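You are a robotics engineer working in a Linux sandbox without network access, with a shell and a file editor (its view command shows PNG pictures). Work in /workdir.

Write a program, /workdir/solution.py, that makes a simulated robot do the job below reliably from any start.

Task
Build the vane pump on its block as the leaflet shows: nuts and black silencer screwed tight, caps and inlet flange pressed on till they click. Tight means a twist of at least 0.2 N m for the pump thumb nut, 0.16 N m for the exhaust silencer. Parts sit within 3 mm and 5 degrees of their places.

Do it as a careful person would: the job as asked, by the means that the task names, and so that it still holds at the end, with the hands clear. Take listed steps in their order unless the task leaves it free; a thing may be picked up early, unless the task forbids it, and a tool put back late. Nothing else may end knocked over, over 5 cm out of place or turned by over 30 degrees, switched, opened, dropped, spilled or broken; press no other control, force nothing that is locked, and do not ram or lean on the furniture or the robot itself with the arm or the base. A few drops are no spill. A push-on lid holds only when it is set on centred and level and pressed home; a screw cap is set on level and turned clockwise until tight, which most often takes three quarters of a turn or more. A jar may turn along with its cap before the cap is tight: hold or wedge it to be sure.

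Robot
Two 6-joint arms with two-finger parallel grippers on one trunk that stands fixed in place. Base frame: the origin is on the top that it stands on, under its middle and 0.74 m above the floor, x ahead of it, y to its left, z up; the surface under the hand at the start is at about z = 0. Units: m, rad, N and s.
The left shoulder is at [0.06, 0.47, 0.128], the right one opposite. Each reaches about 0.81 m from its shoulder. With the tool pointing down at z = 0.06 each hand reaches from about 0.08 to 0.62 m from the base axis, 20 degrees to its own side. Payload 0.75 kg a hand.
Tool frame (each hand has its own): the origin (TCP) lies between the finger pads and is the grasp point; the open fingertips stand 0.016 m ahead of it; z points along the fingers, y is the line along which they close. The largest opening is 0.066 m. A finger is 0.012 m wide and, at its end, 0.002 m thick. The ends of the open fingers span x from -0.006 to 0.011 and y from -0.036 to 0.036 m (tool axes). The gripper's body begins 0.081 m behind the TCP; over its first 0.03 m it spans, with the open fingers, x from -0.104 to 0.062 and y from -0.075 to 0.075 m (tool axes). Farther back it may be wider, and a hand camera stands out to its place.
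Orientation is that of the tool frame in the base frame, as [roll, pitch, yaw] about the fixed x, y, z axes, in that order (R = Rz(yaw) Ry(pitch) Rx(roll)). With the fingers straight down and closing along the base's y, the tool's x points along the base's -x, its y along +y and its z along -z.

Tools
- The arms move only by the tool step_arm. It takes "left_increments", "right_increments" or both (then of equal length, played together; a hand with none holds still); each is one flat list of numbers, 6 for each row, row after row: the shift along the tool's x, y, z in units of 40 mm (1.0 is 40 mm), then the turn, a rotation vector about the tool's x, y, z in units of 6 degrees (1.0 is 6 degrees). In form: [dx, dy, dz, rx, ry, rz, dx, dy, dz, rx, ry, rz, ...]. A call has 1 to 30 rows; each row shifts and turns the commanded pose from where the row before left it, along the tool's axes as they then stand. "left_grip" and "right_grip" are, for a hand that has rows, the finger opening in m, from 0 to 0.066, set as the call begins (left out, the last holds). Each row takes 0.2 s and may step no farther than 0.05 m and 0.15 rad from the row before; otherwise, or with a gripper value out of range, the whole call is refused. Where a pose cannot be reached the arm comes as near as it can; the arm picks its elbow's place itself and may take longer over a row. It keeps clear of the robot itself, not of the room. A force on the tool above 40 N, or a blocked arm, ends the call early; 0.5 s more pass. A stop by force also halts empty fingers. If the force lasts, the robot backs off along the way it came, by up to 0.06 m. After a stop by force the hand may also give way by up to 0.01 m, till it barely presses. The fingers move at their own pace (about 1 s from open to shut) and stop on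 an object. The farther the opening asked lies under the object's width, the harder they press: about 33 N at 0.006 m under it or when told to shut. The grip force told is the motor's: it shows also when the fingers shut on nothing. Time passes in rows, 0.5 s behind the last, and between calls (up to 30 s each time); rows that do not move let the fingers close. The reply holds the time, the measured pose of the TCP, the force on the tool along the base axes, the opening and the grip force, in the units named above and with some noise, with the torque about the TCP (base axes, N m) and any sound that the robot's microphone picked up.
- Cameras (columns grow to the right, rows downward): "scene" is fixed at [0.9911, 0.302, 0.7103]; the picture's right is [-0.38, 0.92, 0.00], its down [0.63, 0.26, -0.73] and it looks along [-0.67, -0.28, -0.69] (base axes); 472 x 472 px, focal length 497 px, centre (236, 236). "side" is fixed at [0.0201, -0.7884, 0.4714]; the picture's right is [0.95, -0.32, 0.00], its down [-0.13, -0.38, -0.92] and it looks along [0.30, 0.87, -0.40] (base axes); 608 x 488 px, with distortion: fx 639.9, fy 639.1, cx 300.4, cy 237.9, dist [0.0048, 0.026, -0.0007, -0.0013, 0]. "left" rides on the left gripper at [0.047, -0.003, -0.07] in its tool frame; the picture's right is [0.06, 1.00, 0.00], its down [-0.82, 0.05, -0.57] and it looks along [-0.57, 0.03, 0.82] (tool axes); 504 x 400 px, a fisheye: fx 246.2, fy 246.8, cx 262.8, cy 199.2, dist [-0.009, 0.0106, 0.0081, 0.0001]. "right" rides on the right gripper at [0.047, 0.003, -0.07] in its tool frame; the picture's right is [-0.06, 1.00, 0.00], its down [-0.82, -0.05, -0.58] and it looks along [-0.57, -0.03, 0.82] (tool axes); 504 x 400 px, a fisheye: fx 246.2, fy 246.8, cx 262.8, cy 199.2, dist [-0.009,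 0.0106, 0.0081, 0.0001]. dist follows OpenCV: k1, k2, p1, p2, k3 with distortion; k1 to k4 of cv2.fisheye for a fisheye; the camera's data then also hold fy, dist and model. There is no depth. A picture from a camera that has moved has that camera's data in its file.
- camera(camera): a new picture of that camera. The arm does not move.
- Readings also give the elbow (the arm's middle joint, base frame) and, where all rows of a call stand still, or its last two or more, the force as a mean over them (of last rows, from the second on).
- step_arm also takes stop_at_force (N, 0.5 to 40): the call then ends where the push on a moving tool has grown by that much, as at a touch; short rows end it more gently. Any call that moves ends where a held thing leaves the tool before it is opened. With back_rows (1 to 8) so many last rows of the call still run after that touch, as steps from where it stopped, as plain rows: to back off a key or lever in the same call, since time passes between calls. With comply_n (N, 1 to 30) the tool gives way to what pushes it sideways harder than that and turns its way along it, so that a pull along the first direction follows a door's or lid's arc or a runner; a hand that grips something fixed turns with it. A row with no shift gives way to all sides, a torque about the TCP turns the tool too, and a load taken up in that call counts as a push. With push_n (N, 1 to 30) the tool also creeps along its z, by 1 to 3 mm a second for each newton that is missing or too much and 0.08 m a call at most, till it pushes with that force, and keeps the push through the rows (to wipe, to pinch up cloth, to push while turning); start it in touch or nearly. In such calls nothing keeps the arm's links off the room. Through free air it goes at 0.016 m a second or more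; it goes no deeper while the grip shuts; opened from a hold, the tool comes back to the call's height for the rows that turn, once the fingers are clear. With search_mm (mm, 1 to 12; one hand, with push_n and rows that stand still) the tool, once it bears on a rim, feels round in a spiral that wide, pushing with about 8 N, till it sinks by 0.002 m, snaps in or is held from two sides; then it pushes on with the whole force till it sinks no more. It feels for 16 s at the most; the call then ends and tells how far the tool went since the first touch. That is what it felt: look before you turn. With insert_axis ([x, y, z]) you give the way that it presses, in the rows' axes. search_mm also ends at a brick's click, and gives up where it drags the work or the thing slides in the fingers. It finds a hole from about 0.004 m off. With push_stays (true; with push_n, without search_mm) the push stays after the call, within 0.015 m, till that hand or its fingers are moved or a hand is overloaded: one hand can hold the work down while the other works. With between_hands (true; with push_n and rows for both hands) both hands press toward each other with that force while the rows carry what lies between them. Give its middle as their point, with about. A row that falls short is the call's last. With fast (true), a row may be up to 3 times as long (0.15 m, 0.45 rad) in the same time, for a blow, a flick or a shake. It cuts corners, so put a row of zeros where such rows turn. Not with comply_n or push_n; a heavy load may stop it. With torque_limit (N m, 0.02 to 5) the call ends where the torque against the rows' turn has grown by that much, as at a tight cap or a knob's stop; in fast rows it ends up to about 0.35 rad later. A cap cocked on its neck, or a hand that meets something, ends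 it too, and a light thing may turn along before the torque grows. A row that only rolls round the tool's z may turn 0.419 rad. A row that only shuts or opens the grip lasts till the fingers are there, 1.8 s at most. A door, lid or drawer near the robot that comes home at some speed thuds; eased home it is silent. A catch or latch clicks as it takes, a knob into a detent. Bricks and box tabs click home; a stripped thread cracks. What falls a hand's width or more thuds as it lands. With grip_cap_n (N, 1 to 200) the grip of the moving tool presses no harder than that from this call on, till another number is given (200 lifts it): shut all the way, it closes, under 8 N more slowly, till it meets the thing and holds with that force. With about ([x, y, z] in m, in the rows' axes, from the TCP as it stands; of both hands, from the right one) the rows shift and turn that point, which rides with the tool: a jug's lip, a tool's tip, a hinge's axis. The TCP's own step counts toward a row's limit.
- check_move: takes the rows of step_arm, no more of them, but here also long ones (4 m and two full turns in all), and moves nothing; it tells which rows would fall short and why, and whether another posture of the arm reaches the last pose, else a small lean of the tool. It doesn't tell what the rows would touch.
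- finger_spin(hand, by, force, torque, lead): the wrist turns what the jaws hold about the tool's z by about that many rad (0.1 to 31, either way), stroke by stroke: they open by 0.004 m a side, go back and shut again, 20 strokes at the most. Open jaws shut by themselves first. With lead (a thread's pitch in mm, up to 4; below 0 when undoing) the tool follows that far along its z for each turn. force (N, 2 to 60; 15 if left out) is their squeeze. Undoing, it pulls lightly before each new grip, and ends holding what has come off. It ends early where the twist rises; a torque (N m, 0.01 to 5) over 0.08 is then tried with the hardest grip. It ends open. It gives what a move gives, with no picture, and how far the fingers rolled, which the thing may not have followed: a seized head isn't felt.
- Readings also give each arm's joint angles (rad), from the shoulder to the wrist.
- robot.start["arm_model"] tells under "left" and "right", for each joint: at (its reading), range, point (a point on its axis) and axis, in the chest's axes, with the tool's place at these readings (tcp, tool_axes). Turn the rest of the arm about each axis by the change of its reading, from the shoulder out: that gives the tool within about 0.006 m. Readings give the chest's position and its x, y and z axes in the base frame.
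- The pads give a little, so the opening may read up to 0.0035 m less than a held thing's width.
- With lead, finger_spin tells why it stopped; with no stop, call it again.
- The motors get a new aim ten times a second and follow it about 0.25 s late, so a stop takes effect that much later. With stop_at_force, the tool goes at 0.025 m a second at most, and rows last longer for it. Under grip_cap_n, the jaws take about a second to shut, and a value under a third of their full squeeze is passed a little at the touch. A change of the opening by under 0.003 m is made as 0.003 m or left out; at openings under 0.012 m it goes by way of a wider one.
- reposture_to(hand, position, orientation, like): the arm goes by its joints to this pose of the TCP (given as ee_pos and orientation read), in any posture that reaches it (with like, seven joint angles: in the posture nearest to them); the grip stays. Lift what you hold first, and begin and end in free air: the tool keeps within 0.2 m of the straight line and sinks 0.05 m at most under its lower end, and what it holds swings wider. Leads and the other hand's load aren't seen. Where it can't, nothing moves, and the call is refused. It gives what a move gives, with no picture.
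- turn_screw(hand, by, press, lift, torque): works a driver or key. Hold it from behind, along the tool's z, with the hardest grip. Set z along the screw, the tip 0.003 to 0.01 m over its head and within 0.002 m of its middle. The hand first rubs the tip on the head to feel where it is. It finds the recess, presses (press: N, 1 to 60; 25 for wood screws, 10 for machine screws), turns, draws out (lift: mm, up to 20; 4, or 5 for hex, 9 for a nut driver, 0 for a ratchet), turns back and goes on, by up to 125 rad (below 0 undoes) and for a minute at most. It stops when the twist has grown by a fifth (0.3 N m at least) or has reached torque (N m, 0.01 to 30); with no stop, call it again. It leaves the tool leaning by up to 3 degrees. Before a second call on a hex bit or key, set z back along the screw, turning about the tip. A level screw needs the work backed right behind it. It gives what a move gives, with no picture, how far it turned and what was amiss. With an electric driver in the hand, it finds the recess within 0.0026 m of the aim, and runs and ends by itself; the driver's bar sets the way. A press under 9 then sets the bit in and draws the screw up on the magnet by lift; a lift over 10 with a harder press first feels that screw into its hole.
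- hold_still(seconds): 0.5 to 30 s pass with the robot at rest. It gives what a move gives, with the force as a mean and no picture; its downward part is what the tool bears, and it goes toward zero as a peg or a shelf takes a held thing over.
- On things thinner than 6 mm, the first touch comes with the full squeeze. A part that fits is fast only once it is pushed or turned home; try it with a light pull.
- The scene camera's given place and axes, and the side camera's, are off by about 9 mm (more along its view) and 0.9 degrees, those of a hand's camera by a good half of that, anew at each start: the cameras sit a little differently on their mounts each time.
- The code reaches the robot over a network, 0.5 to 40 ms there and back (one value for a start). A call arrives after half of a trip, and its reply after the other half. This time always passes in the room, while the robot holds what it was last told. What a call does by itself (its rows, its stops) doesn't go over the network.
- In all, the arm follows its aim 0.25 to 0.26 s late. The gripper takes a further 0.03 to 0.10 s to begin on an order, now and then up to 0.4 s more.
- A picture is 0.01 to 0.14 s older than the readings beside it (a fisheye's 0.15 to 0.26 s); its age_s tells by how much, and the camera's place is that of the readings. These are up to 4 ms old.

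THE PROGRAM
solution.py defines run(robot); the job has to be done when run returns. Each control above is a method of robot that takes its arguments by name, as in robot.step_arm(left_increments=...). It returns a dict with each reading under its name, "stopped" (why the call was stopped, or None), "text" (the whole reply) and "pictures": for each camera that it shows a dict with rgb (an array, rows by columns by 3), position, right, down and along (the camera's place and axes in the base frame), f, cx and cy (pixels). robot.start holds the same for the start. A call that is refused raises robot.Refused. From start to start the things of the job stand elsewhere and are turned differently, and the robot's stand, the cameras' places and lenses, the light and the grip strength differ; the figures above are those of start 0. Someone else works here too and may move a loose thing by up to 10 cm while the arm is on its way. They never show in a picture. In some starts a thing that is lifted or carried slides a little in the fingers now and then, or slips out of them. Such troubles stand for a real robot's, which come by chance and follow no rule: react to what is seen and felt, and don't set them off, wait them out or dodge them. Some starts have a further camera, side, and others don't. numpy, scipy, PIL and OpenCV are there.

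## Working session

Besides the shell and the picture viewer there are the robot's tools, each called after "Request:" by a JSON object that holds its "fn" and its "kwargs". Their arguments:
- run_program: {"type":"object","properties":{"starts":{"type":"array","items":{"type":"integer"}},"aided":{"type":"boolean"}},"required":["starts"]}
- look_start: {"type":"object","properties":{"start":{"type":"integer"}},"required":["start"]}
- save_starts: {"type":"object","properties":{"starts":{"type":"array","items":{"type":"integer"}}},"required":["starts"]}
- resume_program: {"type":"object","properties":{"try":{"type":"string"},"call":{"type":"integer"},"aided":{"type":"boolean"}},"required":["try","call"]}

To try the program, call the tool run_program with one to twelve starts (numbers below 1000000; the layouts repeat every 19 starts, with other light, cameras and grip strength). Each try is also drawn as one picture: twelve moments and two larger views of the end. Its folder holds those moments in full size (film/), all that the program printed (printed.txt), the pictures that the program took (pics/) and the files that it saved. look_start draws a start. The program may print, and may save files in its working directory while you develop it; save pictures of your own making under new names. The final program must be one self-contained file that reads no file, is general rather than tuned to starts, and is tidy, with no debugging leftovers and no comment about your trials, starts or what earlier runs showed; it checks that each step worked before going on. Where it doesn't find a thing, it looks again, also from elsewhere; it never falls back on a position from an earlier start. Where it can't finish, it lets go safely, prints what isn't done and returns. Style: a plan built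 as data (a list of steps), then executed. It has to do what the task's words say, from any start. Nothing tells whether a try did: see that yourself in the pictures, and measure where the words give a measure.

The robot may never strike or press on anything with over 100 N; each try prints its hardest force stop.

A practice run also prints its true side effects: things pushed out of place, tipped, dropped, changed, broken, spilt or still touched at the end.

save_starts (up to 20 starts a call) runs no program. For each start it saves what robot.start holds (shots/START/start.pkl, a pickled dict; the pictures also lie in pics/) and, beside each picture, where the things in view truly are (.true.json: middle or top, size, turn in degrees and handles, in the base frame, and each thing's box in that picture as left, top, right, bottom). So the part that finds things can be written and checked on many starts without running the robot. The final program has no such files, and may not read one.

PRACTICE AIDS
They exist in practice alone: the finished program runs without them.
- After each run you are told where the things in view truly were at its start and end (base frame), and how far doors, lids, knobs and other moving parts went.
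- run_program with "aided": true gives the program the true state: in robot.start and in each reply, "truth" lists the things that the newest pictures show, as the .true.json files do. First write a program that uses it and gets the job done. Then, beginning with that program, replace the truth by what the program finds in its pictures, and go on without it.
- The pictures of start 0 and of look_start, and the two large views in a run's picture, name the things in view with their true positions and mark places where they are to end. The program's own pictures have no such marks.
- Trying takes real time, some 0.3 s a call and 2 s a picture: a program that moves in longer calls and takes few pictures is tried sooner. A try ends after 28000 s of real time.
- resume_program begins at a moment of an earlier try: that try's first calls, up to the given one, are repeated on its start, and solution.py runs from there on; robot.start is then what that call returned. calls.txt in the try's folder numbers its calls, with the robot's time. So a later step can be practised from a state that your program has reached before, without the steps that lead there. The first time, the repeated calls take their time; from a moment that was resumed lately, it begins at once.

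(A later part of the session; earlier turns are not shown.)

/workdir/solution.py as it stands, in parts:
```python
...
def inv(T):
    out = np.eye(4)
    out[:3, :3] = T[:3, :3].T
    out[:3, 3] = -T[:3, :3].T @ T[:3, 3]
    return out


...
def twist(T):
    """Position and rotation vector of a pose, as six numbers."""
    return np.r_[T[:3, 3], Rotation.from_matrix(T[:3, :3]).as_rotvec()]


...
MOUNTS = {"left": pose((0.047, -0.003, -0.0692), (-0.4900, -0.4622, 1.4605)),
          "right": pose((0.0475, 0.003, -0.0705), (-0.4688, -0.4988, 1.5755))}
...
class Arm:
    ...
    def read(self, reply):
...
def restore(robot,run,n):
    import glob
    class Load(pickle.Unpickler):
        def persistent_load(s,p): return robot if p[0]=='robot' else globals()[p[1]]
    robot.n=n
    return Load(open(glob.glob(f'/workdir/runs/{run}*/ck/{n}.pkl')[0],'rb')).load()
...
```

Request:
{"fn": "run_program", "kwargs": {"starts": [406,407,408,409,410,411,412,413,414,415], "aided": true}}

```text
start 406: the program ran to its end; ended at 2299 s after 1197 calls; force stops 2, the hardest at 40 N; side effects: none; picture: runs/072_start406/film.png
truly, at the start (base frame, m): tall rotor middle [0.252, -0.106, 0.015], turned 23.0 degrees; tall stator middle [0.214, 0.329, 0.015], turned -10.0 degrees; dividing plate middle [0.263, 0.209, 0.005], turned -105.0 degrees; short rotor middle [0.352, -0.311, 0.01], turned 164.0 degrees; short stator middle [0.174, -0.233, 0.01], turned 2.0 degrees; end plate middle [0.495, -0.182, 0.006], turned -79.0 degrees; brown vane middle [0.24, 0.104, 0.019], turned -90.0 degrees; brown vane middle [0.24, 0.068, 0.019], turned -90.0 degrees; black vane middle [0.24, 0.032, 0.014], turned -90.0 degrees; black vane middle [0.24, -0.004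, 0.014], turned -90.0 degrees; pump thumb nut middle [0.309, -0.064, 0.009], turned -109.0 degrees; pump thumb nut middle [0.337, -0.125, 0.009], turned -97.0 degrees; shaft cap middle [0.419, 0.191, 0.009], turned 170.0 degrees; inlet flange middle [0.432, 0.285, 0.015], turned -106.0 degrees; ballast cap middle [0.107, 0.08, 0.009], turned 138.0 degrees; exhaust silencer middle [0.46, 0.36, 0.016], turned -25.0 degrees
truly, at the end (base frame, m): tall rotor middle [0.39, 0.055, 0.049], turned 91.0 degrees; tall stator middle [0.39, 0.05, 0.049], turned -90.0 degrees; dividing plate middle [0.39, 0.049, 0.069], turned -90.0 degrees; short stator middle [0.39, 0.049, 0.084], turned -90.0 degrees; end plate middle [0.39, 0.05, 0.1], turned -90.0 degrees; brown vane middle [0.374, 0.055, 0.049], turned 91.0 degrees; brown vane middle [0.405, 0.056, 0.049], turned -90.0 degrees; black vane middle [0.404, 0.056, 0.084], turned -90.0 degrees; black vane middle [0.375, 0.055, 0.084], turned 91.0 degrees; pump thumb nut middle [0.39, 0.008, 0.115], turned 40.0 degrees; pump thumb nut middle [0.39, 0.092, 0.115], turned 50.0 degrees; shaft cap middle [0.39, 0.056, 0.117], turned 139.0 degrees; inlet flange middle [0.318, 0.101, 0.047], turned -121.0 degrees; ballast cap middle [0.318, 0.05, 0.042], turned -132.0 degrees; exhaust silencer middle [0.318, -0.001, 0.052], turned 7.0 degrees
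The pump is built.

start 407: the program ran to its end; ended at 2615 s after 1363 calls; force stops 0; side effects: none; picture: runs/072_start407/film.png
truly, at the start (base frame, m): tall rotor middle [0.159, 0.133, 0.015], turned 172.0 degrees; tall stator middle [0.18, 0.353, 0.015], turned 22.0 degrees; dividing plate middle [0.408, 0.345, 0.005], turned 58.0 degrees; short rotor middle [0.241, -0.283, 0.01], turned -71.0 degrees; short stator middle [0.302, -0.136, 0.01], turned -68.0 degrees; end plate middle [0.428, -0.225, 0.006], turned 107.0 degrees; brown vane middle [0.24, 0.104, 0.019], turned -90.0 degrees; brown vane middle [0.24, 0.068, 0.019], turned -90.0 degrees; black vane middle [0.24, 0.032, 0.014], turned -90.0 degrees; black vane middle [0.24, -0.004, 0.014], turned -90.0 degrees; pump thumb nut middle [0.508, -0.004, 0.009], turned -135.0 degrees; pump thumb nut middle [0.504, -0.149, 0.009], turned 134.0 degrees; shaft cap middle [0.425, -0.115, 0.009], turned 68.0 degrees; inlet flange middle [0.382, 0.241, 0.015], turned -49.0 degrees; ballast cap middle [0.281, 0.249, 0.009], turned -171.0 degrees; exhaust silencer middle [0.502, 0.217, 0.016], turned 49.0 degrees
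truly, at the end (base frame, m): tall rotor middle [0.39, 0.056, 0.049], turned 88.0 degrees; tall stator middle [0.39, 0.049, 0.049], turned -90.0 degrees; dividing plate middle [0.39, 0.05, 0.069], turned -90.0 degrees; short rotor middle [0.39, 0.056, 0.084], turned -91.0 degrees; short stator middle [0.39, 0.05, 0.084], turned -90.0 degrees; end plate middle [0.391, 0.05, 0.1], turned -90.0 degrees; brown vane middle [0.375, 0.057, 0.049], turned 88.0 degrees; brown vane middle [0.404, 0.056, 0.049], turned -91.0 degrees; black vane middle [0.404, 0.057, 0.084], turned -88.0 degrees; black vane middle [0.374, 0.057, 0.084], turned 89.0 degrees; pump thumb nut middle [0.39, 0.008, 0.115], turned -176.0 degrees; pump thumb nut middle [0.39, 0.092, 0.115], turned -57.0 degrees; shaft cap middle [0.39, 0.056, 0.117], turned 77.0 degrees; inlet flange middle [0.318, 0.101, 0.047], turned -148.0 degrees; ballast cap middle [0.318, 0.05, 0.042], turned -126.0 degrees; exhaust silencer middle [0.318, -0.001, 0.052], turned 35.0 degrees
press the inlet flange: the inlet flange isn't between the fingers
The pump is built.

start 408: the program ran to its end; ended at 2353 s after 1284 calls; force stops 0; side effects: none; picture: runs/072_start408/film.png
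truly, at the start (base frame, m): tall rotor middle [0.389, 0.095, 0.015], turned -93.0 degrees; tall stator middle [0.241, 0.212, 0.015], turned 32.0 degrees; dividing plate middle [0.417, 0.247, 0.005], turned 95.0 degrees; short rotor middle [0.223, -0.197, 0.01], turned 82.0 degrees; short stator middle [0.3, -0.416, 0.01], turned -158.0 degrees; end plate middle [0.273, -0.304, 0.006], turned 29.0 degrees; brown vane middle [0.24, 0.004, 0.019], turned -90.0 degrees; brown vane middle [0.24, -0.032, 0.019], turned -90.0 degrees; black vane middle [0.24, -0.068, 0.014], turned -90.0 degrees; black vane middle [0.24, -0.104, 0.014], turned -90.0 degrees; pump thumb nut middle [0.422, -0.183, 0.009], turned 62.0 degrees; pump thumb nut middle [0.556, -0.37, 0.009], turned 178.0 degrees; shaft cap middle [0.166, -0.066, 0.009], turned 111.0 degrees; inlet flange middle [0.465, 0.09, 0.015], turned -138.0 degrees; ballast cap middle [0.083, -0.013, 0.009], turned -153.0 degrees; exhaust silencer middle [0.503, -0.033, 0.016], turned -155.0 degrees
truly, at the end (base frame, m): tall rotor middle [0.39, -0.045, 0.049], turned -89.0 degrees; tall stator middle [0.39, -0.051, 0.049], turned -90.0 degrees; dividing plate middle [0.39, -0.05, 0.069], turned -90.0 degrees; short rotor middle [0.39, -0.044, 0.084], turned 89.0 degrees; short stator middle [0.389, -0.05, 0.084], turned -90.0 degrees; end plate middle [0.39, -0.05, 0.1], turned -90.0 degrees; brown vane middle [0.375, -0.045, 0.049], turned 94.0 degrees; brown vane middle [0.404, -0.044, 0.049], turned -91.0 degrees; black vane middle [0.405, -0.044, 0.084], turned -91.0 degrees; black vane middle [0.376, -0.044, 0.084], turned 90.0 degrees; pump thumb nut middle [0.39, -0.092, 0.115], turned -93.0 degrees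; pump thumb nut middle [0.39, -0.008, 0.115], turned -26.0 degrees; shaft cap middle [0.39, -0.044, 0.117], turned 127.0 degrees; inlet flange middle [0.318, 0.001, 0.047], turned -139.0 degrees; ballast cap middle [0.318, -0.05, 0.041], turned -92.0 degrees; exhaust silencer middle [0.318, -0.101, 0.052], turned 117.0 degrees
stack the dividing plate: the dividing plate isn't between the fingers
The pump is built.

start 409: the program ran to its end; ended at 2349 s after 1281 calls; force stops 0; side effects: none; picture: runs/072_start409/film.png
truly, at the start (base frame, m): tall rotor middle [0.518, 0.284, 0.015], turned 57.0 degrees; tall stator middle [0.156, 0.145, 0.015], turned 119.0 degrees; dividing plate middle [0.31, 0.18, 0.005], turned -36.0 degrees; short rotor middle [0.102, -0.282, 0.01], turned -114.0 degrees; short stator middle [0.227, -0.384, 0.01], turned 93.0 degrees; end plate middle [0.42, -0.317, 0.006], turned -118.0 degrees; brown vane middle [0.19, -0.046, 0.019], turned -90.0 degrees; brown vane middle [0.19, -0.082, 0.019], turned -90.0 degrees; black vane middle [0.19, -0.118, 0.014], turned -90.0 degrees; black vane middle [0.19, -0.154, 0.014], turned -90.0 degrees; pump thumb nut middle [0.339, -0.481, 0.009], turned 49.0 degrees; pump thumb nut middle [0.436, -0.193, 0.009], turned -150.0 degrees; shaft cap middle [0.447, -0.028, 0.009], turned 155.0 degrees; inlet flange middle [0.26, 0.077, 0.015], turned 90.0 degrees; ballast cap middle [0.441, -0.093, 0.009], turned 150.0 degrees; exhaust silencer middle [0.266, 0.046, 0.016], turned 100.0 degrees
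truly, at the end (base frame, m): tall rotor middle [0.34, -0.094, 0.049], turned 89.0 degrees; tall stator middle [0.34, -0.1, 0.049], turned -89.0 degrees; dividing plate middle [0.34, -0.1, 0.069], turned -90.0 degrees; short rotor middle [0.34, -0.095, 0.084], turned -89.0 degrees; short stator middle [0.34, -0.1, 0.084], turned -90.0 degrees; end plate middle [0.339, -0.1, 0.1], turned -90.0 degrees; brown vane middle [0.326, -0.093, 0.049], turned 88.0 degrees; brown vane middle [0.354, -0.094, 0.049], turned -90.0 degrees; black vane middle [0.355, -0.094, 0.084], turned -90.0 degrees; black vane middle [0.326, -0.094, 0.084], turned 91.0 degrees; pump thumb nut middle [0.34, -0.058, 0.115], turned -128.0 degrees; pump thumb nut middle [0.34, -0.142, 0.115], turned -8.0 degrees; shaft cap middle [0.34, -0.094, 0.117], turned -161.0 degrees; inlet flange middle [0.268, -0.049, 0.047], turned 136.0 degrees; ballast cap middle [0.268, -0.1, 0.041], turned -14.0 degrees; exhaust silencer middle [0.268, -0.151, 0.052], turned -170.0 degrees
The pump is built.

start 410: the program ran to its end; ended at 2275 s after 1243 calls; force stops 1, the hardest at 40 N; side effects: none; picture: runs/072_start410/film.png
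truly, at the start (base frame, m): tall rotor middle [0.077, -0.203, 0.015], turned 140.0 degrees; tall stator middle [0.169, 0.248, 0.015], turned 2.0 degrees; dividing plate middle [0.45, 0.233, 0.005], turned -90.0 degrees; short rotor middle [0.519, -0.137, 0.01], turned -47.0 degrees; short stator middle [0.211, -0.382, 0.01], turned 100.0 degrees; end plate middle [0.434, -0.253, 0.006], turned 180.0 degrees; brown vane middle [0.24, 0.004, 0.019], turned -90.0 degrees; brown vane middle [0.24, -0.032, 0.019], turned -90.0 degrees; black vane middle [0.24, -0.068, 0.014], turned -90.0 degrees; black vane middle [0.24, -0.104, 0.014], turned -90.0 degrees; pump thumb nut middle [0.304, -0.308, 0.009], turned 135.0 degrees; pump thumb nut middle [0.481, -0.013, 0.009], turned 138.0 degrees; shaft cap middle [0.406, -0.489, 0.009], turned 116.0 degrees; inlet flange middle [0.337, 0.254, 0.015], turned 114.0 degrees; ballast cap middle [0.326, 0.103, 0.009], turned -141.0 degrees; exhaust silencer middle [0.165, 0.03, 0.016], turned -124.0 degrees
truly, at the end (base frame, m): tall rotor middle [0.39, -0.045, 0.049], turned 90.0 degrees; tall stator middle [0.39, -0.051, 0.049], turned -90.0 degrees; dividing plate middle [0.39, -0.05, 0.069], turned -90.0 degrees; short rotor middle [0.39, -0.044, 0.084], turned -90.0 degrees; short stator middle [0.39, -0.05, 0.084], turned -90.0 degrees; end plate middle [0.39, -0.05, 0.1], turned -90.0 degrees; brown vane middle [0.374, -0.044, 0.049], turned 90.0 degrees; brown vane middle [0.404, -0.044, 0.049], turned -91.0 degrees; black vane middle [0.404, -0.044, 0.084], turned -90.0 degrees; black vane middle [0.375, -0.045, 0.084], turned 91.0 degrees; pump thumb nut middle [0.39, -0.092, 0.115], turned -101.0 degrees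; pump thumb nut middle [0.39, -0.008, 0.115], turned 71.0 degrees; shaft cap middle [0.39, -0.044, 0.117], turned -154.0 degrees; inlet flange middle [0.318, 0.001, 0.047], turned 100.0 degrees; ballast cap middle [0.318, -0.05, 0.041], turned 41.0 degrees; exhaust silencer middle [0.318, -0.101, 0.052], turned -157.0 degrees
The pump is built.

start 411: the program ran to its end; ended at 2015 s after 1146 calls; force stops 0; side effects: none; picture: runs/072_start411/film.png
truly, at the start (base frame, m): tall rotor middle [0.331, 0.254, 0.015], turned -161.0 degrees; tall stator middle [0.15, 0.324, 0.015], turned 48.0 degrees; dividing plate middle [0.485, 0.464, 0.005], turned -89.0 degrees; short rotor middle [0.264, 0.226, 0.01], turned -67.0 degrees; short stator middle [0.426, -0.234, 0.01], turned 150.0 degrees; end plate middle [0.269, -0.113, 0.006], turned 80.0 degrees; brown vane middle [0.14, 0.154, 0.019], turned -90.0 degrees; brown vane middle [0.14, 0.118, 0.019], turned -90.0 degrees; black vane middle [0.14, 0.082, 0.014], turned -90.0 degrees; black vane middle [0.14, 0.046, 0.014], turned -90.0 degrees; pump thumb nut middle [0.387, -0.006, 0.009], turned -120.0 degrees; pump thumb nut middle [0.146, -0.055, 0.009], turned -75.0 degrees; shaft cap middle [0.348, -0.069, 0.009], turned 93.0 degrees; inlet flange middle [0.394, 0.166, 0.015], turned -128.0 degrees; ballast cap middle [0.099, 0.209, 0.009], turned -15.0 degrees; exhaust silencer middle [0.253, 0.368, 0.016], turned 161.0 degrees
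truly, at the end (base frame, m): tall rotor middle [0.29, 0.106, 0.049], turned -90.0 degrees; tall stator middle [0.29, 0.099, 0.049], turned -90.0 degrees; dividing plate middle [0.29, 0.1, 0.069], turned -90.0 degrees; short rotor middle [0.29, 0.106, 0.084], turned -89.0 degrees; short stator middle [0.29, 0.099, 0.084], turned -90.0 degrees; end plate middle [0.29, 0.101, 0.1], turned -90.0 degrees; brown vane middle [0.276, 0.105, 0.049], turned 90.0 degrees; brown vane middle [0.305, 0.106, 0.049], turned -89.0 degrees; black vane middle [0.304, 0.106, 0.084], turned -90.0 degrees; black vane middle [0.275, 0.106, 0.084], turned 89.0 degrees; pump thumb nut middle [0.29, 0.058, 0.115], turned -2.0 degrees; pump thumb nut middle [0.29, 0.142, 0.115], turned 60.0 degrees; shaft cap middle [0.29, 0.106, 0.117], turned 67.0 degrees; inlet flange middle [0.218, 0.151, 0.047], turned -158.0 degrees; ballast cap middle [0.218, 0.1, 0.042], turned -151.0 degrees; exhaust silencer middle [0.218, 0.049, 0.052], turned 53.0 degrees
The pump is built.

start 412: the program ran to its end; ended at 2572 s after 1322 calls; force stops 0; side effects: none; picture: runs/072_start412/film.png
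truly, at the start (base frame, m): tall rotor middle [0.107, -0.009, 0.015], turned 123.0 degrees; tall stator middle [0.253, 0.204, 0.015], turned 77.0 degrees; dividing plate middle [0.209, 0.327, 0.005], turned 165.0 degrees; short rotor middle [0.374, -0.363, 0.01], turned 0.0 degrees; short stator middle [0.479, -0.305, 0.01], turned 84.0 degrees; end plate middle [0.3, -0.221, 0.006], turned -82.0 degrees; brown vane middle [0.19, 0.054, 0.019], turned -90.0 degrees; brown vane middle [0.19, 0.018, 0.019], turned -90.0 degrees; black vane middle [0.19, -0.018, 0.014], turned -90.0 degrees; black vane middle [0.19, -0.054, 0.014], turned -90.0 degrees; pump thumb nut middle [0.47, -0.144, 0.009], turned 164.0 degrees; pump thumb nut middle [0.08, -0.166, 0.009], turned -30.0 degrees; shaft cap middle [0.194, -0.255, 0.009], turned 153.0 degrees; inlet flange middle [0.398, 0.168, 0.015], turned 30.0 degrees; ballast cap middle [0.067, 0.095, 0.009], turned -36.0 degrees; exhaust silencer middle [0.446, -0.08, 0.016], turned 158.0 degrees
truly, at the end (base frame, m): tall rotor middle [0.34, 0.006, 0.049], turned 94.0 degrees; tall stator middle [0.34, 0.0, 0.049], turned -90.0 degrees; dividing plate middle [0.341, 0.0, 0.069], turned -90.0 degrees; short rotor middle [0.34, 0.006, 0.084], turned 90.0 degrees; short stator middle [0.341, 0.0, 0.084], turned -90.0 degrees; end plate middle [0.34, 0.0, 0.1], turned -90.0 degrees; brown vane middle [0.325, 0.005, 0.049], turned 94.0 degrees; brown vane middle [0.354, 0.006, 0.049], turned -89.0 degrees; black vane middle [0.354, 0.006, 0.084], turned -90.0 degrees; black vane middle [0.326, 0.006, 0.084], turned 90.0 degrees; pump thumb nut middle [0.34, -0.042, 0.115], turned -70.0 degrees; pump thumb nut middle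 [0.34, 0.042, 0.115], turned 160.0 degrees; shaft cap middle [0.34, 0.006, 0.117], turned -176.0 degrees; inlet flange middle [0.268, 0.051, 0.047], turned 30.0 degrees; ballast cap middle [0.268, 0.0, 0.041], turned 103.0 degrees; exhaust silencer middle [0.268, -0.051, 0.052], turned 11.0 degrees
screw the pump thumb nut: the pump thumb nut isn't between the fingers
screw the pump thumb nut: the pump thumb nut isn't between the fingers
The pump is built.

start 413: the program ran to its end; ended at 2306 s after 1221 calls; force stops 0; side effects: none; picture: runs/072_start413/film.png
truly, at the start (base frame, m): tall rotor middle [0.182, 0.197, 0.015], turned -130.0 degrees; tall stator middle [0.019, 0.214, 0.015], turned 81.0 degrees; dividing plate middle [0.237, 0.328, 0.005], turned 75.0 degrees; short rotor middle [0.33, -0.029, 0.01], turned -118.0 degrees; short stator middle [0.021, -0.131, 0.01], turned -3.0 degrees; end plate middle [0.158, -0.247, 0.006], turned -2.0 degrees; brown vane middle [0.09, 0.054, 0.019], turned -90.0 degrees; brown vane middle [0.09, 0.018, 0.019], turned -90.0 degrees; black vane middle [0.09, -0.018, 0.014], turned -90.0 degrees; black vane middle [0.09, -0.054, 0.014], turned -90.0 degrees; pump thumb nut middle [0.325, -0.233, 0.009], turned -97.0 degrees; pump thumb nut middle [0.195, -0.365, 0.009], turned 96.0 degrees; shaft cap middle [0.383, -0.28, 0.009], turned -30.0 degrees; inlet flange middle [0.336, 0.05, 0.015], turned -46.0 degrees; ballast cap middle [0.399, 0.342, 0.009], turned -103.0 degrees; exhaust silencer middle [0.329, -0.152, 0.016], turned 32.0 degrees
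truly, at the end (base frame, m): tall rotor middle [0.24, 0.006, 0.049], turned -89.0 degrees; tall stator middle [0.24, -0.001, 0.049], turned -90.0 degrees; dividing plate middle [0.24, -0.001, 0.069], turned -90.0 degrees; short rotor middle [0.24, 0.006, 0.084], turned -94.0 degrees; short stator middle [0.24, 0.0, 0.084], turned -90.0 degrees; end plate middle [0.24, -0.001, 0.1], turned -90.0 degrees; brown vane middle [0.255, 0.006, 0.049], turned -90.0 degrees; brown vane middle [0.224, 0.006, 0.049], turned 90.0 degrees; black vane middle [0.226, 0.007, 0.084], turned 84.0 degrees; black vane middle [0.254, 0.006, 0.084], turned -90.0 degrees; pump thumb nut middle [0.24, -0.042, 0.115], turned 49.0 degrees; pump thumb nut middle [0.24, 0.042, 0.115], turned -91.0 degrees; shaft cap middle [0.24, 0.006, 0.118], turned 0.0 degrees; inlet flange middle [0.168, 0.051, 0.047], turned -91.0 degrees; ballast cap middle [0.168, 0.0, 0.042], turned 63.0 degrees; exhaust silencer middle [0.168, -0.051, 0.052], turned -22.0 degrees
The pump is built.

start 414: the program ran to its end; ended at 2131 s after 1164 calls; force stops 0; side effects: none; picture: runs/072_start414/film.png
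truly, at the start (base frame, m): tall rotor middle [0.178, 0.258, 0.015], turned 104.0 degrees; tall stator middle [0.364, 0.149, 0.015], turned -72.0 degrees; dividing plate middle [0.445, 0.327, 0.005], turned 94.0 degrees; short rotor middle [0.199, -0.284, 0.01], turned 36.0 degrees; short stator middle [0.297, -0.39, 0.01], turned 163.0 degrees; end plate middle [0.333, -0.263, 0.006], turned -134.0 degrees; brown vane middle [0.24, 0.004, 0.019], turned -90.0 degrees; brown vane middle [0.24, -0.032, 0.019], turned -90.0 degrees; black vane middle [0.24, -0.068, 0.014], turned -90.0 degrees; black vane middle [0.24, -0.104, 0.014], turned -90.0 degrees; pump thumb nut middle [0.439, -0.403, 0.009], turned 67.0 degrees; pump thumb nut middle [0.468, -0.32, 0.009], turned 86.0 degrees; shaft cap middle [0.472, -0.097, 0.009], turned 97.0 degrees; inlet flange middle [0.481, 0.238, 0.015], turned -13.0 degrees; ballast cap middle [0.26, 0.106, 0.009], turned -80.0 degrees; exhaust silencer middle [0.187, 0.065, 0.016], turned -162.0 degrees
truly, at the end (base frame, m): tall rotor middle [0.39, -0.044, 0.049], turned 91.0 degrees; tall stator middle [0.39, -0.051, 0.049], turned -90.0 degrees; dividing plate middle [0.39, -0.05, 0.069], turned -90.0 degrees; short rotor middle [0.39, -0.044, 0.084], turned 91.0 degrees; short stator middle [0.39, -0.051, 0.084], turned -90.0 degrees; end plate middle [0.39, -0.051, 0.1], turned -90.0 degrees; brown vane middle [0.375, -0.044, 0.049], turned 89.0 degrees; brown vane middle [0.404, -0.044, 0.049], turned -90.0 degrees; black vane middle [0.406, -0.044, 0.084], turned -88.0 degrees; black vane middle [0.375, -0.045, 0.084], turned 89.0 degrees; pump thumb nut middle [0.39, -0.008, 0.115], turned -124.0 degrees;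 pump thumb nut middle [0.39, -0.092, 0.115], turned -159.0 degrees; shaft cap middle [0.39, -0.044, 0.117], turned 71.0 degrees; inlet flange middle [0.318, 0.001, 0.047], turned -29.0 degrees; ballast cap middle [0.318, -0.05, 0.041], turned 131.0 degrees; exhaust silencer middle [0.318, -0.101, 0.052], turned -158.0 degrees
The pump is built.

start 415: the program ran to its end; ended at 6753 s after 2184 calls; force stops 0; side effects: none; picture: runs/072_start415/film.png
truly, at the start (base frame, m): tall rotor middle [0.224, 0.382, 0.015], turned 163.0 degrees; tall stator middle [0.217, 0.202, 0.015], turned 170.0 degrees; dividing plate middle [0.356, 0.453, 0.005], turned 67.0 degrees; short rotor middle [0.446, -0.322, 0.01], turned 10.0 degrees; short stator middle [0.276, -0.348, 0.01], turned 175.0 degrees; end plate middle [0.294, -0.214, 0.006], turned 172.0 degrees; brown vane middle [0.19, 0.104, 0.019], turned -90.0 degrees; brown vane middle [0.19, 0.068, 0.019], turned -90.0 degrees; black vane middle [0.19, 0.032, 0.014], turned -90.0 degrees; black vane middle [0.19, -0.004, 0.014], turned -90.0 degrees; pump thumb nut middle [0.355, 0.231, 0.009], turned 80.0 degrees; pump thumb nut middle [0.44, 0.176, 0.009], turned 47.0 degrees; shaft cap middle [0.403, -0.097, 0.009], turned -116.0 degrees; inlet flange middle [0.396, 0.284, 0.015], turned -7.0 degrees; ballast cap middle [0.391, 0.178, 0.009], turned 153.0 degrees; exhaust silencer middle [0.123, 0.05, 0.016], turned 152.0 degrees
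truly, at the end (base frame, m): tall rotor middle [0.34, 0.056, 0.049], turned -91.0 degrees; tall stator middle [0.34, 0.049, 0.049], turned -90.0 degrees; dividing plate middle [0.34, 0.05, 0.069], turned -90.0 degrees; short rotor middle [0.34, 0.056, 0.084], turned 90.0 degrees; short stator middle [0.193, -0.354, 0.01], turned -138.0 degrees; end plate middle [0.294, -0.214, 0.006], turned 172.0 degrees; brown vane middle [0.325, 0.056, 0.049], turned 90.0 degrees; brown vane middle [0.356, 0.056, 0.049], turned -90.0 degrees; black vane middle [0.19, 0.032, 0.014], turned -90.0 degrees; black vane middle [0.19, -0.004, 0.014], turned -90.0 degrees; pump thumb nut middle [0.355, 0.231, 0.009], turned 80.0 degrees; pump thumb nut middle [0.44, 0.176, 0.009], turned 47.0 degrees; shaft cap middle [0.403, -0.097, 0.009], turned -116.0 degrees; inlet flange middle [0.396, 0.284, 0.015], turned -7.0 degrees; ballast cap middle [0.391, 0.178, 0.009], turned 153.0 degrees; exhaust silencer middle [0.123, 0.05, 0.016], turned 152.0 degrees
stack the short rotor: no short rotor was found
stack the short rotor: no short rotor was found
stack the short rotor: no short rotor was found
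stack the short rotor: the short rotor isn't between the fingers
stack the short rotor: the short rotor isn't between the fingers
stack the short rotor: no short rotor was found
stack the short rotor: the short rotor has come down beside its place
stack the short stator: the short stator won't go in
stack the short stator: the short stator isn't between the fingers
stack the short stator: no short stator was found
stack the short stator: the short stator isn't between the fingers
stack the short stator: no short stator was found
stack the short stator: no short stator was found
stack the short stator: no short stator was found
stack the short stator: no short stator was found
Stopped: stack the short stator failed 8 times
Not done: stack the short stator; slot the black vane; slot the black vane; stack the end plate; screw the pump thumb nut; screw the pump thumb nut; screw the exhaust silencer; press the shaft cap; press the ballast cap; press the inlet flange
```

```bash
cd /workdir; grep -v -E "REPLY|settle|lower|block " runs/072_start415/trace.txt | sed -E 's/  +/ /g' | cut -c1-190 | awk '/===== 5/{p=1} p' | head -120
```

```text
[291] ===== 5 stack the short rotor 555.7
[360] seek short rotor 29 0.76 [ 428.54 -781.38 18.51] [77, 78]
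[370] confirm short rotor 3 0.14 18 [ 429.74 -780.93 18.89] [-0.94 -0.06 0.35] [79, 80, 81]
[370] seek short rotor 29 0.86 [383.9 -3.29 42.25] [82, 83]
[379] confirm short rotor 3 0.36 39 [382.85 7.06 34.6 ] [-0.98 -0.08 -0.19] [84, 85, 86]
[379] TROUBLE no short rotor was found
[450] seek short rotor 29 0.78 [ 428.28 -779.92 18.5 ] [87, 88]
[460] confirm short rotor 3 0.25 31 [ 432.28 -775.14 17.58] [-0.92 -0.09 0.39] [89, 90, 91]
[460] seek short rotor 29 0.86 [384.09 -3.18 42.23] [92, 93]
[469] confirm short rotor 3 0.33 38 [383.42 -0.17 35.84] [-0.98 -0.06 -0.19] [94, 95, 96]
[469] TROUBLE no short rotor was found
[540] seek short rotor 29 0.74 [ 426.33 -778.64 18.54] [97, 98]
[550] confirm short rotor 3 0.23 30 [ 429.19 -773.86 17.12] [-0.92 -0.08 0.39] [99, 100, 101]
[550] seek short rotor 29 0.87 [383.72 -3.83 42.25] [102, 103]
[559] confirm short rotor 3 0.32 37 [383.5 -1.64 37.75] [-0.98 0.06 -0.19] [104, 105, 106]
[559] TROUBLE no short rotor was found
[630] seek short rotor 29 0.77 [ 427.64 -782.57 18.5 ] [107, 108]
[640] confirm short rotor 3 0.23 26 [ 430.38 -777.03 13.98] [-0.87 0.29 -0.39] [109, 110, 111]
[640] seek short rotor 29 0.45 [ 449.48 -326.26 9.36] [112, 113]
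[649] confirm short rotor 3 0.5 84 [ 448.39 -326.19 2.09] [ 0.06 -0.08 0.99] [114, 115, 116]
[649] route short rotor ['right 11/15 (0.2,0.6) [0.35 0.05]']
[654] refit short rotor 0.79 1.0 [-1.85 -1.07 -1.32 -0.1 0.14 -1.73] 117
[656] refit short rotor 0.74 1.0 [-0.37 0.26 -0.19 0.01 -0. 0.1 ] 118
[660] TROUBLE the short rotor isn't between the fingers
[667] seek short rotor 2 0.46 [ 295.08 -370.6 39.13] [119, 120]
[676] confirm short rotor 3 0.27 38 [ 294. -371.06 40.53] [-1. -0.07 0.04] [121, 122, 123]
[676] seek short rotor 2 0.42 [ 610.37 -391.9 24.24] [124, 125]
[685] confirm short rotor 3 0.19 23 [ 614.77 -395.56 18.48] [-1. 0. -0.] [126, 127, 128]
[691] seek short rotor 4 0.0 0.0 [129, 130]
[700] seek short rotor 6 0.0 0.0 [131, 132]
[707] seek short rotor 8 0.0 0.0 [133, 134]
[710] seek short rotor 9 0.65 [ 443.13 -312.11 7.03] [135]
[719] confirm short rotor 3 0.42 71 [ 442.06 -316.55 9.01] [ 0. -0. 1.] [136, 137, 138]
[719] seek short rotor 9 0.6 [ 443.43 -312.3 6.66] [139]
[728] confirm short rotor 3 0.52 87 [ 446.54 -316.66 2.31] [ 0.01 -0.11 0.99] [140, 141, 142]
[731] route short rotor ['right 11/15 (0.2,0.5) [0.35 0.05]']
[737] refit short rotor 0.7 0.99 [ 2.25 -7.27 -1.27 0.25 -0.08 0.01] 143
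[739] refit short rotor 0.58 0.99 [ 0.31 -0.11 -0.34 0.29 0.02 -0.1 ] 144
[742] TROUBLE the short rotor isn't between the fingers
[750] seek short rotor 2 0.5 [ 610.14 -390.82 27.38] [145, 146]
[759] confirm short rotor 3 0.19 23 [ 616.46 -395.71 23.91] [-0.99 -0.13 -0.03] [147, 148, 149]
[759] seek short rotor 2 0.0 0.0 [150, 151]
[765] seek short rotor 4 0.0 0.0 [152, 153]
[774] seek short rotor 6 0.0 0.0 [154, 155]
[781] seek short rotor 8 0.44 [ 616.83 -435.47 28.02] [156, 157]
[790] confirm short rotor 3 0.33 35 [ 621.82 -431.12 22.47] [-1. 0.08 0. ] [158, 159, 160]
[790] seek short rotor 8 0.0 0.0 [161, 162]
[793] seek short rotor 9 0.68 [ 444.07 -312.38 6.95] [163]
[802] confirm short rotor 3 0.42 72 [ 440.61 -310. 9.31] [-0. -0. 1.] [164, 165, 166]
[802] seek short rotor 9 0.0 0.0 [167]
[871] seek short rotor 38 0.77 [ 429.13 -783.08 18.54] [168, 169]
[881] confirm short rotor 3 0.21 16 [ 434.23 -782.14 12.86] [ 0.89 0.17 -0.42] [170, 171, 172]
[881] seek short rotor 38 0.76 [ 425.22 -771.42 18.49] [173, 174]
[890] confirm short rotor 3 0.26 28 [ 426.73 -766.03 20.62] [-0.91 0.09 -0.42] [175, 176, 177]
[890] TROUBLE no short rotor was found
[961] seek short rotor 29 0.75 [ 429.46 -785.78 18.48] [178, 179]
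[971] confirm short rotor 3 0.18 19 [ 432.42 -779.18 17.26] [-0.9 0.19 -0.38] [180, 181, 182]
[971] seek short rotor 29 0.45 [ 445.43 -318.21 10.16] [183, 184]
[980] confirm short rotor 3 0.52 88 [ 445.79 -316.59 2.6 ] [ 0. -0.09 1. ] [185, 186, 187]
[980] route short rotor ['right 20/15 (0.2,0.6) [0.35 0.05]']
[985] refit short rotor 0.68 1.0 [ 0.42 5.7 -3.72 0.08 0.05 -0.28] 188
[987] refit short rotor 0.65 1.0 [-0.06 -0.43 -0.53 0.25 0.04 -0.2 ] 189
[992] held 35.6 17.2 0.3 0.99 [-0.41 -0.31 0.61 0.02 3.3 -0.79] 190
[995] held 35.6 18.3 0.32 0.99 [ 1.49 -1.02 -1.86 0.06 6.92 -0.68] 191
[999] held 35.6 15.2 0.27 1.0 [-0.21 -0.11 -0.02 0.06 0.15 -0.36] 193
[1006] held 35.6 15.0 0.26 1.0 [-0.21 -0.09 -0.09 0.07 0.04 -0.42] 195
[1006] INSERTED [-0.21 0.27 43.43 -0.43 0.16 0.01]
[1008] held 35.6 17.9 0.31 0.99 [-2.29 -0.9 3.45 -0. 0.06 -0.77] 197
[1015] held 35.6 17.3 0.3 0.99 [-0.23 -0.95 -0.82 -0.06 -0.29 -0.74] 199
[1015] INSERTED [ 0.7 0.18 42.64 -0.85 -0.02 -0.18]
[1017] held 35.6 17.1 0.3 0.99 [-0.07 -0.85 -0.88 -0.14 0.14 -0.74] 201
[1024] held 35.6 19.1 0.33 0.99 [-0.67 -0.82 -0.32 -0.11 0.06 -0.48] 203
[1024] INSERTED [-2.02 -1.11 42.11 -1.15 0.3 -0.3 ]
[1026] held 35.6 17.2 0.3 0.99 [-0.6 -0.87 -0.41 -0.08 0.06 -0.47] 205
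[1033] held 35.6 21.4 0.38 0.99 [ 0.96 -0.94 -2.92 -0.06 2.29 -0.42] 207
[1033] INSERTED [-1.88 2.35 44.45 0.91 0.5 0.77]
[1035] held 35.6 20.9 0.37 0.99 [-0.01 0.11 -0.1 -0.22 -0.01 -0.02] 209
[1039] held 35.6 19.4 0.34 0.99 [ 0.16 -0.04 -0.24 -0.06 0.1 -0.06] 211
[1039] INSERTED [ 0.93 0.63 44.57 -0.56 0.51 0.14]
[1041] held 35.6 19.8 0.35 0.99 [ 0.01 -0.8 0.04 -0.19 0.11 0.01] 213
[1047] held 35.6 18.1 0.32 0.99 [ 0.01 -0.79 0.01 -0.3 0.11 -0. ] 215
[1047] INSERTED [ 0.13 -0.81 44.12 -0.65 0.02 0.03]
[1049] held 35.6 19.7 0.35 0.99 [ 2.4 -0.98 -6.37 -0.02 12.4 -0.01] 217
[1054] held 35.6 18.2 0.32 0.99 [ 0.01 -0.81 -0.06 -0.17 -0.04 0.03] 219
[1054] INSERTED [ 2.29 -1.28 43.67 -0.75 0.11 0.26]
[1056] held 35.6 18.1 0.32 0.99 [-0.05 -0.74 0.06 -0.19 0.03 0.04] 221
[1061] held 35.6 18.5 0.33 0.99 [ 0.02 -0.79 0.05 -0.24 0.12 0.03] 223
[1061] INSERTED [ 0.1 -1.33 44.68 -0.67 0.15 -0.27]
[1063] held 35.6 17.6 0.31 0.99 [-0.13 -0.83 0.17 -0.19 0.09 0.03] 225
[1069] held 35.6 20.0 0.35 0.99 [ 0.16 -0.78 0.13 -0.26 1.32 0.02] 227
[1069] INSERTED [-4.23 -0.16 44.44 0.22 0.17 -0.16]
[1071] held 35.6 18.7 0.33 0.99 [-0.04 -0.04 0.06 0.07 0.05 -0.03] 229
[1083] held 35.6 13.3 0.34 0.67 [ 0.03 -0.01 -0.05 0.03 -0.07 0.14] 231
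[1083] INSERTED [ 4.1 6.09 -0.41 0.11 0.16 1.13]
[1083] TROUBLE the short rotor has come down beside its place
[1087] held 35.6 18.6 0.33 0.99 [-0.04 -0.87 0.08 -0.18 0.08 -0. ] 233
[1096] route short rotor ['left 0/0 (0.1,0.3) [0.35 0.05]']
[1103] refit short rotor 0.86 1.0 [-2.18 -2.97 0.26 -0.01 0.01 1.24] 234
[1105] refit short rotor 0.86 0.99 [0.04 0.19 0.33 0.02 0.02 0.02] 235
[1110] held 35.8 45.9 0.82 0.98 [-0.14 0.35 -0.36 -0.18 -0.09 0.09] 236
[1112] held 35.8 46.3 0.83 0.99 [-0.02 -0.01 0.03 0.1 0.02 0.02] 237
[1116] held 35.8 47.0 0.84 0.99 [-0.02 0. 0.04 -0.01 0.06 -0.01] 239
[1129] held 35.8 24.1 0.78 0.55 [ 0.1 0. -0.19 0.05 0. -0.13] 241
[1129] INSERTED [ 0.06 0.06 0.3 0.06 -0.19 0.06]
[1134] inspect short rotor 0.86 0.67 31 [-0.32 0.5 -0.06 -0.13 -0.04 0.33] [26.5 26.4 23. 6.4 4.6 3.3 2.1 3. 3.3 1.8] False 244
[1134] CHECKPOINT
[1134] ===== 6 stack the short stator 3155.5
[1136] route short stator ['right 15/15 (0.1,0.5) [0.35 0.05]']
[1141] refit short stator 0.9 0.77 [-1.06 -9.6 1.57 0.07 0.02 0.57] 245
[1141] MOVED
[1141] route short stator ['right 15/15 (0.1,0.5) [0.35 0.05]']
[1145] refit short stator 0.88 0.71 [ 0.09 0.29 0.43 0.02 -0.01 0. ] 246
[1147] refit short stator 0.81 0.87 [-0.52 -0.55 -0.58 0.09 -0.06 0.12] 247
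[1152] held 55.4 23.3 0.32 0.89 [-3.29 -1.34 9.28 0.23 -7.22 0.68] 248
[1155] held 55.4 31.2 0.38 0.85 [ 4.22 -1.07 -1.64 0.73 22.39 0.25] 249
[1159] held 55.4 32.8 0.4 0.87 [ 2.55 0.55 0.66 0.19 7.1 -0.3 ] 251
[1168] held 55.4 30.6 0.36 0.89 [ 0.87 0.23 0.33 -0.2 2.76 -0.04] 253
[1168] INSERTED [ 0.22 -0.05 35.44 -1.86 0.26 0.27]
[1170] held 55.4 33.7 0.4 0.89 [ 0.27 0.09 -0.1 0.27 0.68 0.06] 255
[1175] held 55.4 32.6 0.39 0.89 [ 0.82 -0.05 0.56 -0.2 2.46 0. ] 257
```

View /workdir/runs/072_start415/film.png

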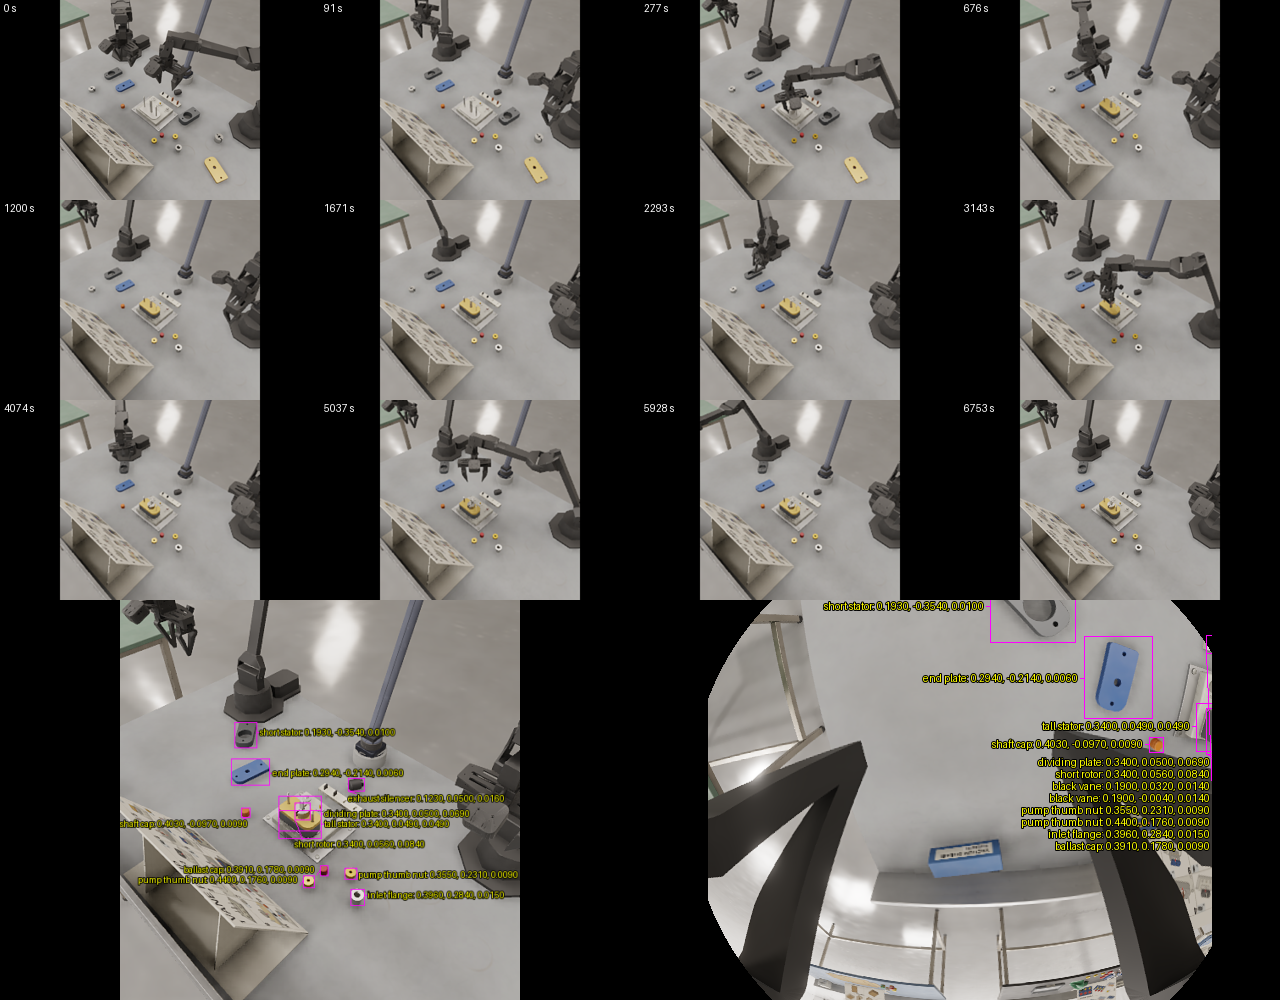

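```bash
cd /workdir; head -4 runs/072_start415/trace.txt | cut -c1-400; cat > /tmp/s2.py <<'EOF'
import sys,glob,os,types,pickle,json
import numpy as np
src=open('/workdir/solution.py').read()
m=types.ModuleType('solution'); sys.modules['solution']=m; exec(src,m.__dict__)
class R: pass
for d in sorted(glob.glob('/workdir/runs/07*_start*')+glob.glob('/workdir/runs/06[35]*_start*')):
    ck=sorted(int(os.path.basename(f)[:-4]) for f in glob.glob(d+'/ck/*.pkl'))
    if not ck: continue
    F=m.restore(R(),os.path.basename(d),ck[0])
    print(os.path.basename(d),[ (m.twist(m.inv(m.MOUNTS[a.side])@a.mount)*m.SC).round(1) for a in F.arms])
EOF
python3 /tmp/s2.py; ls runs/072_start415/o | sed -n '375,385p'; ls runs/072_start415/pics | head -40 | tr '\n' ' '
```

```text
[47] calibrated 15 [320.04  48.41   0.     0.     0.    -0.16] [([ 1.43,  0.6 , -0.55, -3.99, -2.58,  4.23]), ([ 0.26,  1.08, -0.06, -2.53, -0.47, -1.34])]
[70] calibrated 24 [319.37  46.31   0.     0.     0.    -0.24] [([ 1.47,  0.41, -0.48, -3.95, -2.61,  4.2 ]), ([ 0.24,  0.87, -0.36, -2.66,  0.18, -1.24])]
[70] found [('tall stator', (0.76)), ('short stator', (0.64)), ('dividing plate', (0.86)), ('end plate', (0.67)), ('tall rotor', (0.76)), ('exhaust silencer', (0.67)), ('inlet flange', (0.78)), ('pump thumb nut', (0.82)), ('pump thumb nut', (0.65)), ('shaft cap', (0.73)), ('ballast cap', (0.69))]
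[70] CHECKPOINT
063_start315 [array([ 3.4, -6.8,  1.7,  0.3,  0.6,  0.2]), array([ 3.6,  6.4, -3.4,  0.1, -0.1,  0.1])]
063_start325 [array([ 4.1, -1.3, -9.4,  0.1,  0.8, -0.2]), array([ 2.4, -0.2, -2.8, -0.2,  0.1, -0.6])]
063_start330 [array([-2.7,  3.6,  2.5, -0. ,  0.2, -0.3]), array([ 2.1, -2.6,  6.8,  0.4,  0.4, -0.1])]
063_start334 [array([ 0.8,  1.9, -0.9, -0.4,  0.2, -0.2]), array([-0.5,  2.8, 13. , -0.1, -0.4, -1. ])]
063_start336 [array([ -0.1,   1.3, -11.2,  -0. ,   0.3,  -0.1]), array([ -3.1,   2.7, -10.8,  -0.4,   0.1,  -0.1])]
063_start343 [array([ 4.8,  0. ,  8.3,  0. ,  0.5, -0.4]), array([ 5.1,  1.7,  4.2,  0.5, -0.1, -0.1])]
065_start325 [array([ 4.1, -1.3, -9.4,  0.1,  0.8, -0.2]), array([ 2.4, -0.2, -2.8, -0.2,  0.1, -0.6])]
065_start330 [array([-2.7,  3.6,  2.5, -0. ,  0.2, -0.3]), array([ 2.1, -2.5,  6.8,  0.4,  0.4, -0.1])]
065_start334 [array([ 0.8,  1.9, -0.9, -0.4,  0.2, -0.2]), array([-0.5,  2.8, 13. , -0.1, -0.4, -1. ])]
065_start343 [array([ 4.8,  0. ,  8.3,  0. ,  0.5, -0.4]), array([ 5.1,  1.7,  4.2,  0.5, -0.1, -0. ])]
065_start400 [array([ 0.8, -3.1,  0.9,  0.1,  0.6, -0. ]), array([ 1.9, -3.3,  7.8,  0.5,  0.2,  0. ])]
065_start401 [array([-1.1, -2.4, -5.1,  0.1,  0.4, -0. ]), array([ 5.6, -3.7,  6.4,  0.2, -0.2, -0.1])]
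065_start402 [array([  2.6,   0.5, -11.6,  -0. ,   0.2,   0.2]), array([ 2.8,  0.3, -1.6, -0.2,  0.1, -0.1])]
065_start403 [array([-2.2,  2.8, -2.6, -0.1,  0.5, -0.1]), array([ 0.5, -5.2,  4. , -0.1, -0.3, -0.3])]
065_start404 [array([ 0.1, -0.6, -7.4, -0.3,  0. ,  0.5]), array([-0.2, -1.1, 11.5,  0.4,  0.3,  0.5])]
065_start405 [array([ 5. , -3. ,  4.7,  0.3,  0.4, -0.2]), array([ 0.2, -3.2, -8.4,  0.2,  0.1, -0.1])]
072_start406 [array([ 3.9, -0.7, -8.7, -0.2,  0.2, -0.5]), array([-0.5,  6.2, -3.6, -0. ,  0. , -0.5])]
072_start407 [array([-3. ,  1.9, -4.4, -0.1,  0.5, -0.1]), array([ 2.4, -4.3, -6.3,  0.2,  0.3,  0.3])]
072_start408 [array([ 3.6,  4. ,  5.8, -0.3,  0.5, -0.3]), array([ 6.9, -3.6,  2.7, -0.1,  0.4,  0.1])]
072_start409 [array([-3.5,  3.5, -2.2, -0.3,  0.6,  0.2]), array([ 8. ,  1. ,  2.4, -0.4, -0.1, -0. ])]
072_start410 [array([ 4.3, -1.1, -5.5, -0.2,  0.7,  0.1]), array([-4.6, -2. , -0.1, -0.3, -0.2, -0.4])]
072_start411 [array([ 6.1, -1.9,  0.7,  0.1,  0.2,  0.6]), array([ 3.4,  0.9, -0.6, -0.1, -0.2,  0.4])]
072_start412 [array([ 5. ,  1.2, -1.1, -0.6, -0.1, -0.6]), array([-3.9,  1. ,  6.4, -0.2,  0.8, -0.3])]
072_start413 [array([ 1.8, -1.1, -5.1, -0.2,  0.2,  0.1]), array([-2.4, -0.4, -7.5, -0.3, -0.2,  0.1])]
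072_start414 [array([ 1.2, -0.4,  0.2, -0. ,  0.6, -0.1]), array([-3.3, -4.2, -0.3, -0.1,  0.4,  0.2])]
072_start415 [array([ 0.1, -1.6,  3. , -0.3,  0.1, -0.2]), array([-0.4,  9.5,  3.8,  0.1,  0.6, -0.7])]
188.pkl
188_refit.jpg
189.pkl
189_refit.jpg
190.pkl
190_held.jpg
191.pkl
191_held.jpg
192.pkl
192_block.jpg
193.pkl
000_left.json 000_left.png 000_right.json 000_right.png 000_scene.json 000_scene.png 000_side.json 000_side.png 006_left.json 006_left.png 009_left.json 009_left.png 011_left.json 011_left.png 014_left.json 014_left.png 016_left.json 016_left.png 019_left.json 019_left.png 021_left.json 021_left.png 025_left.json 025_left.png 028_left.json 028_left.png 032_left.json 032_left.png 034_right.json 034_right.png 037_right.json 037_right.png 039_right.json 039_right.png 042_right.json 042_right.png 044_right.json 044_right.png 047_right.json 047_right.png 
```

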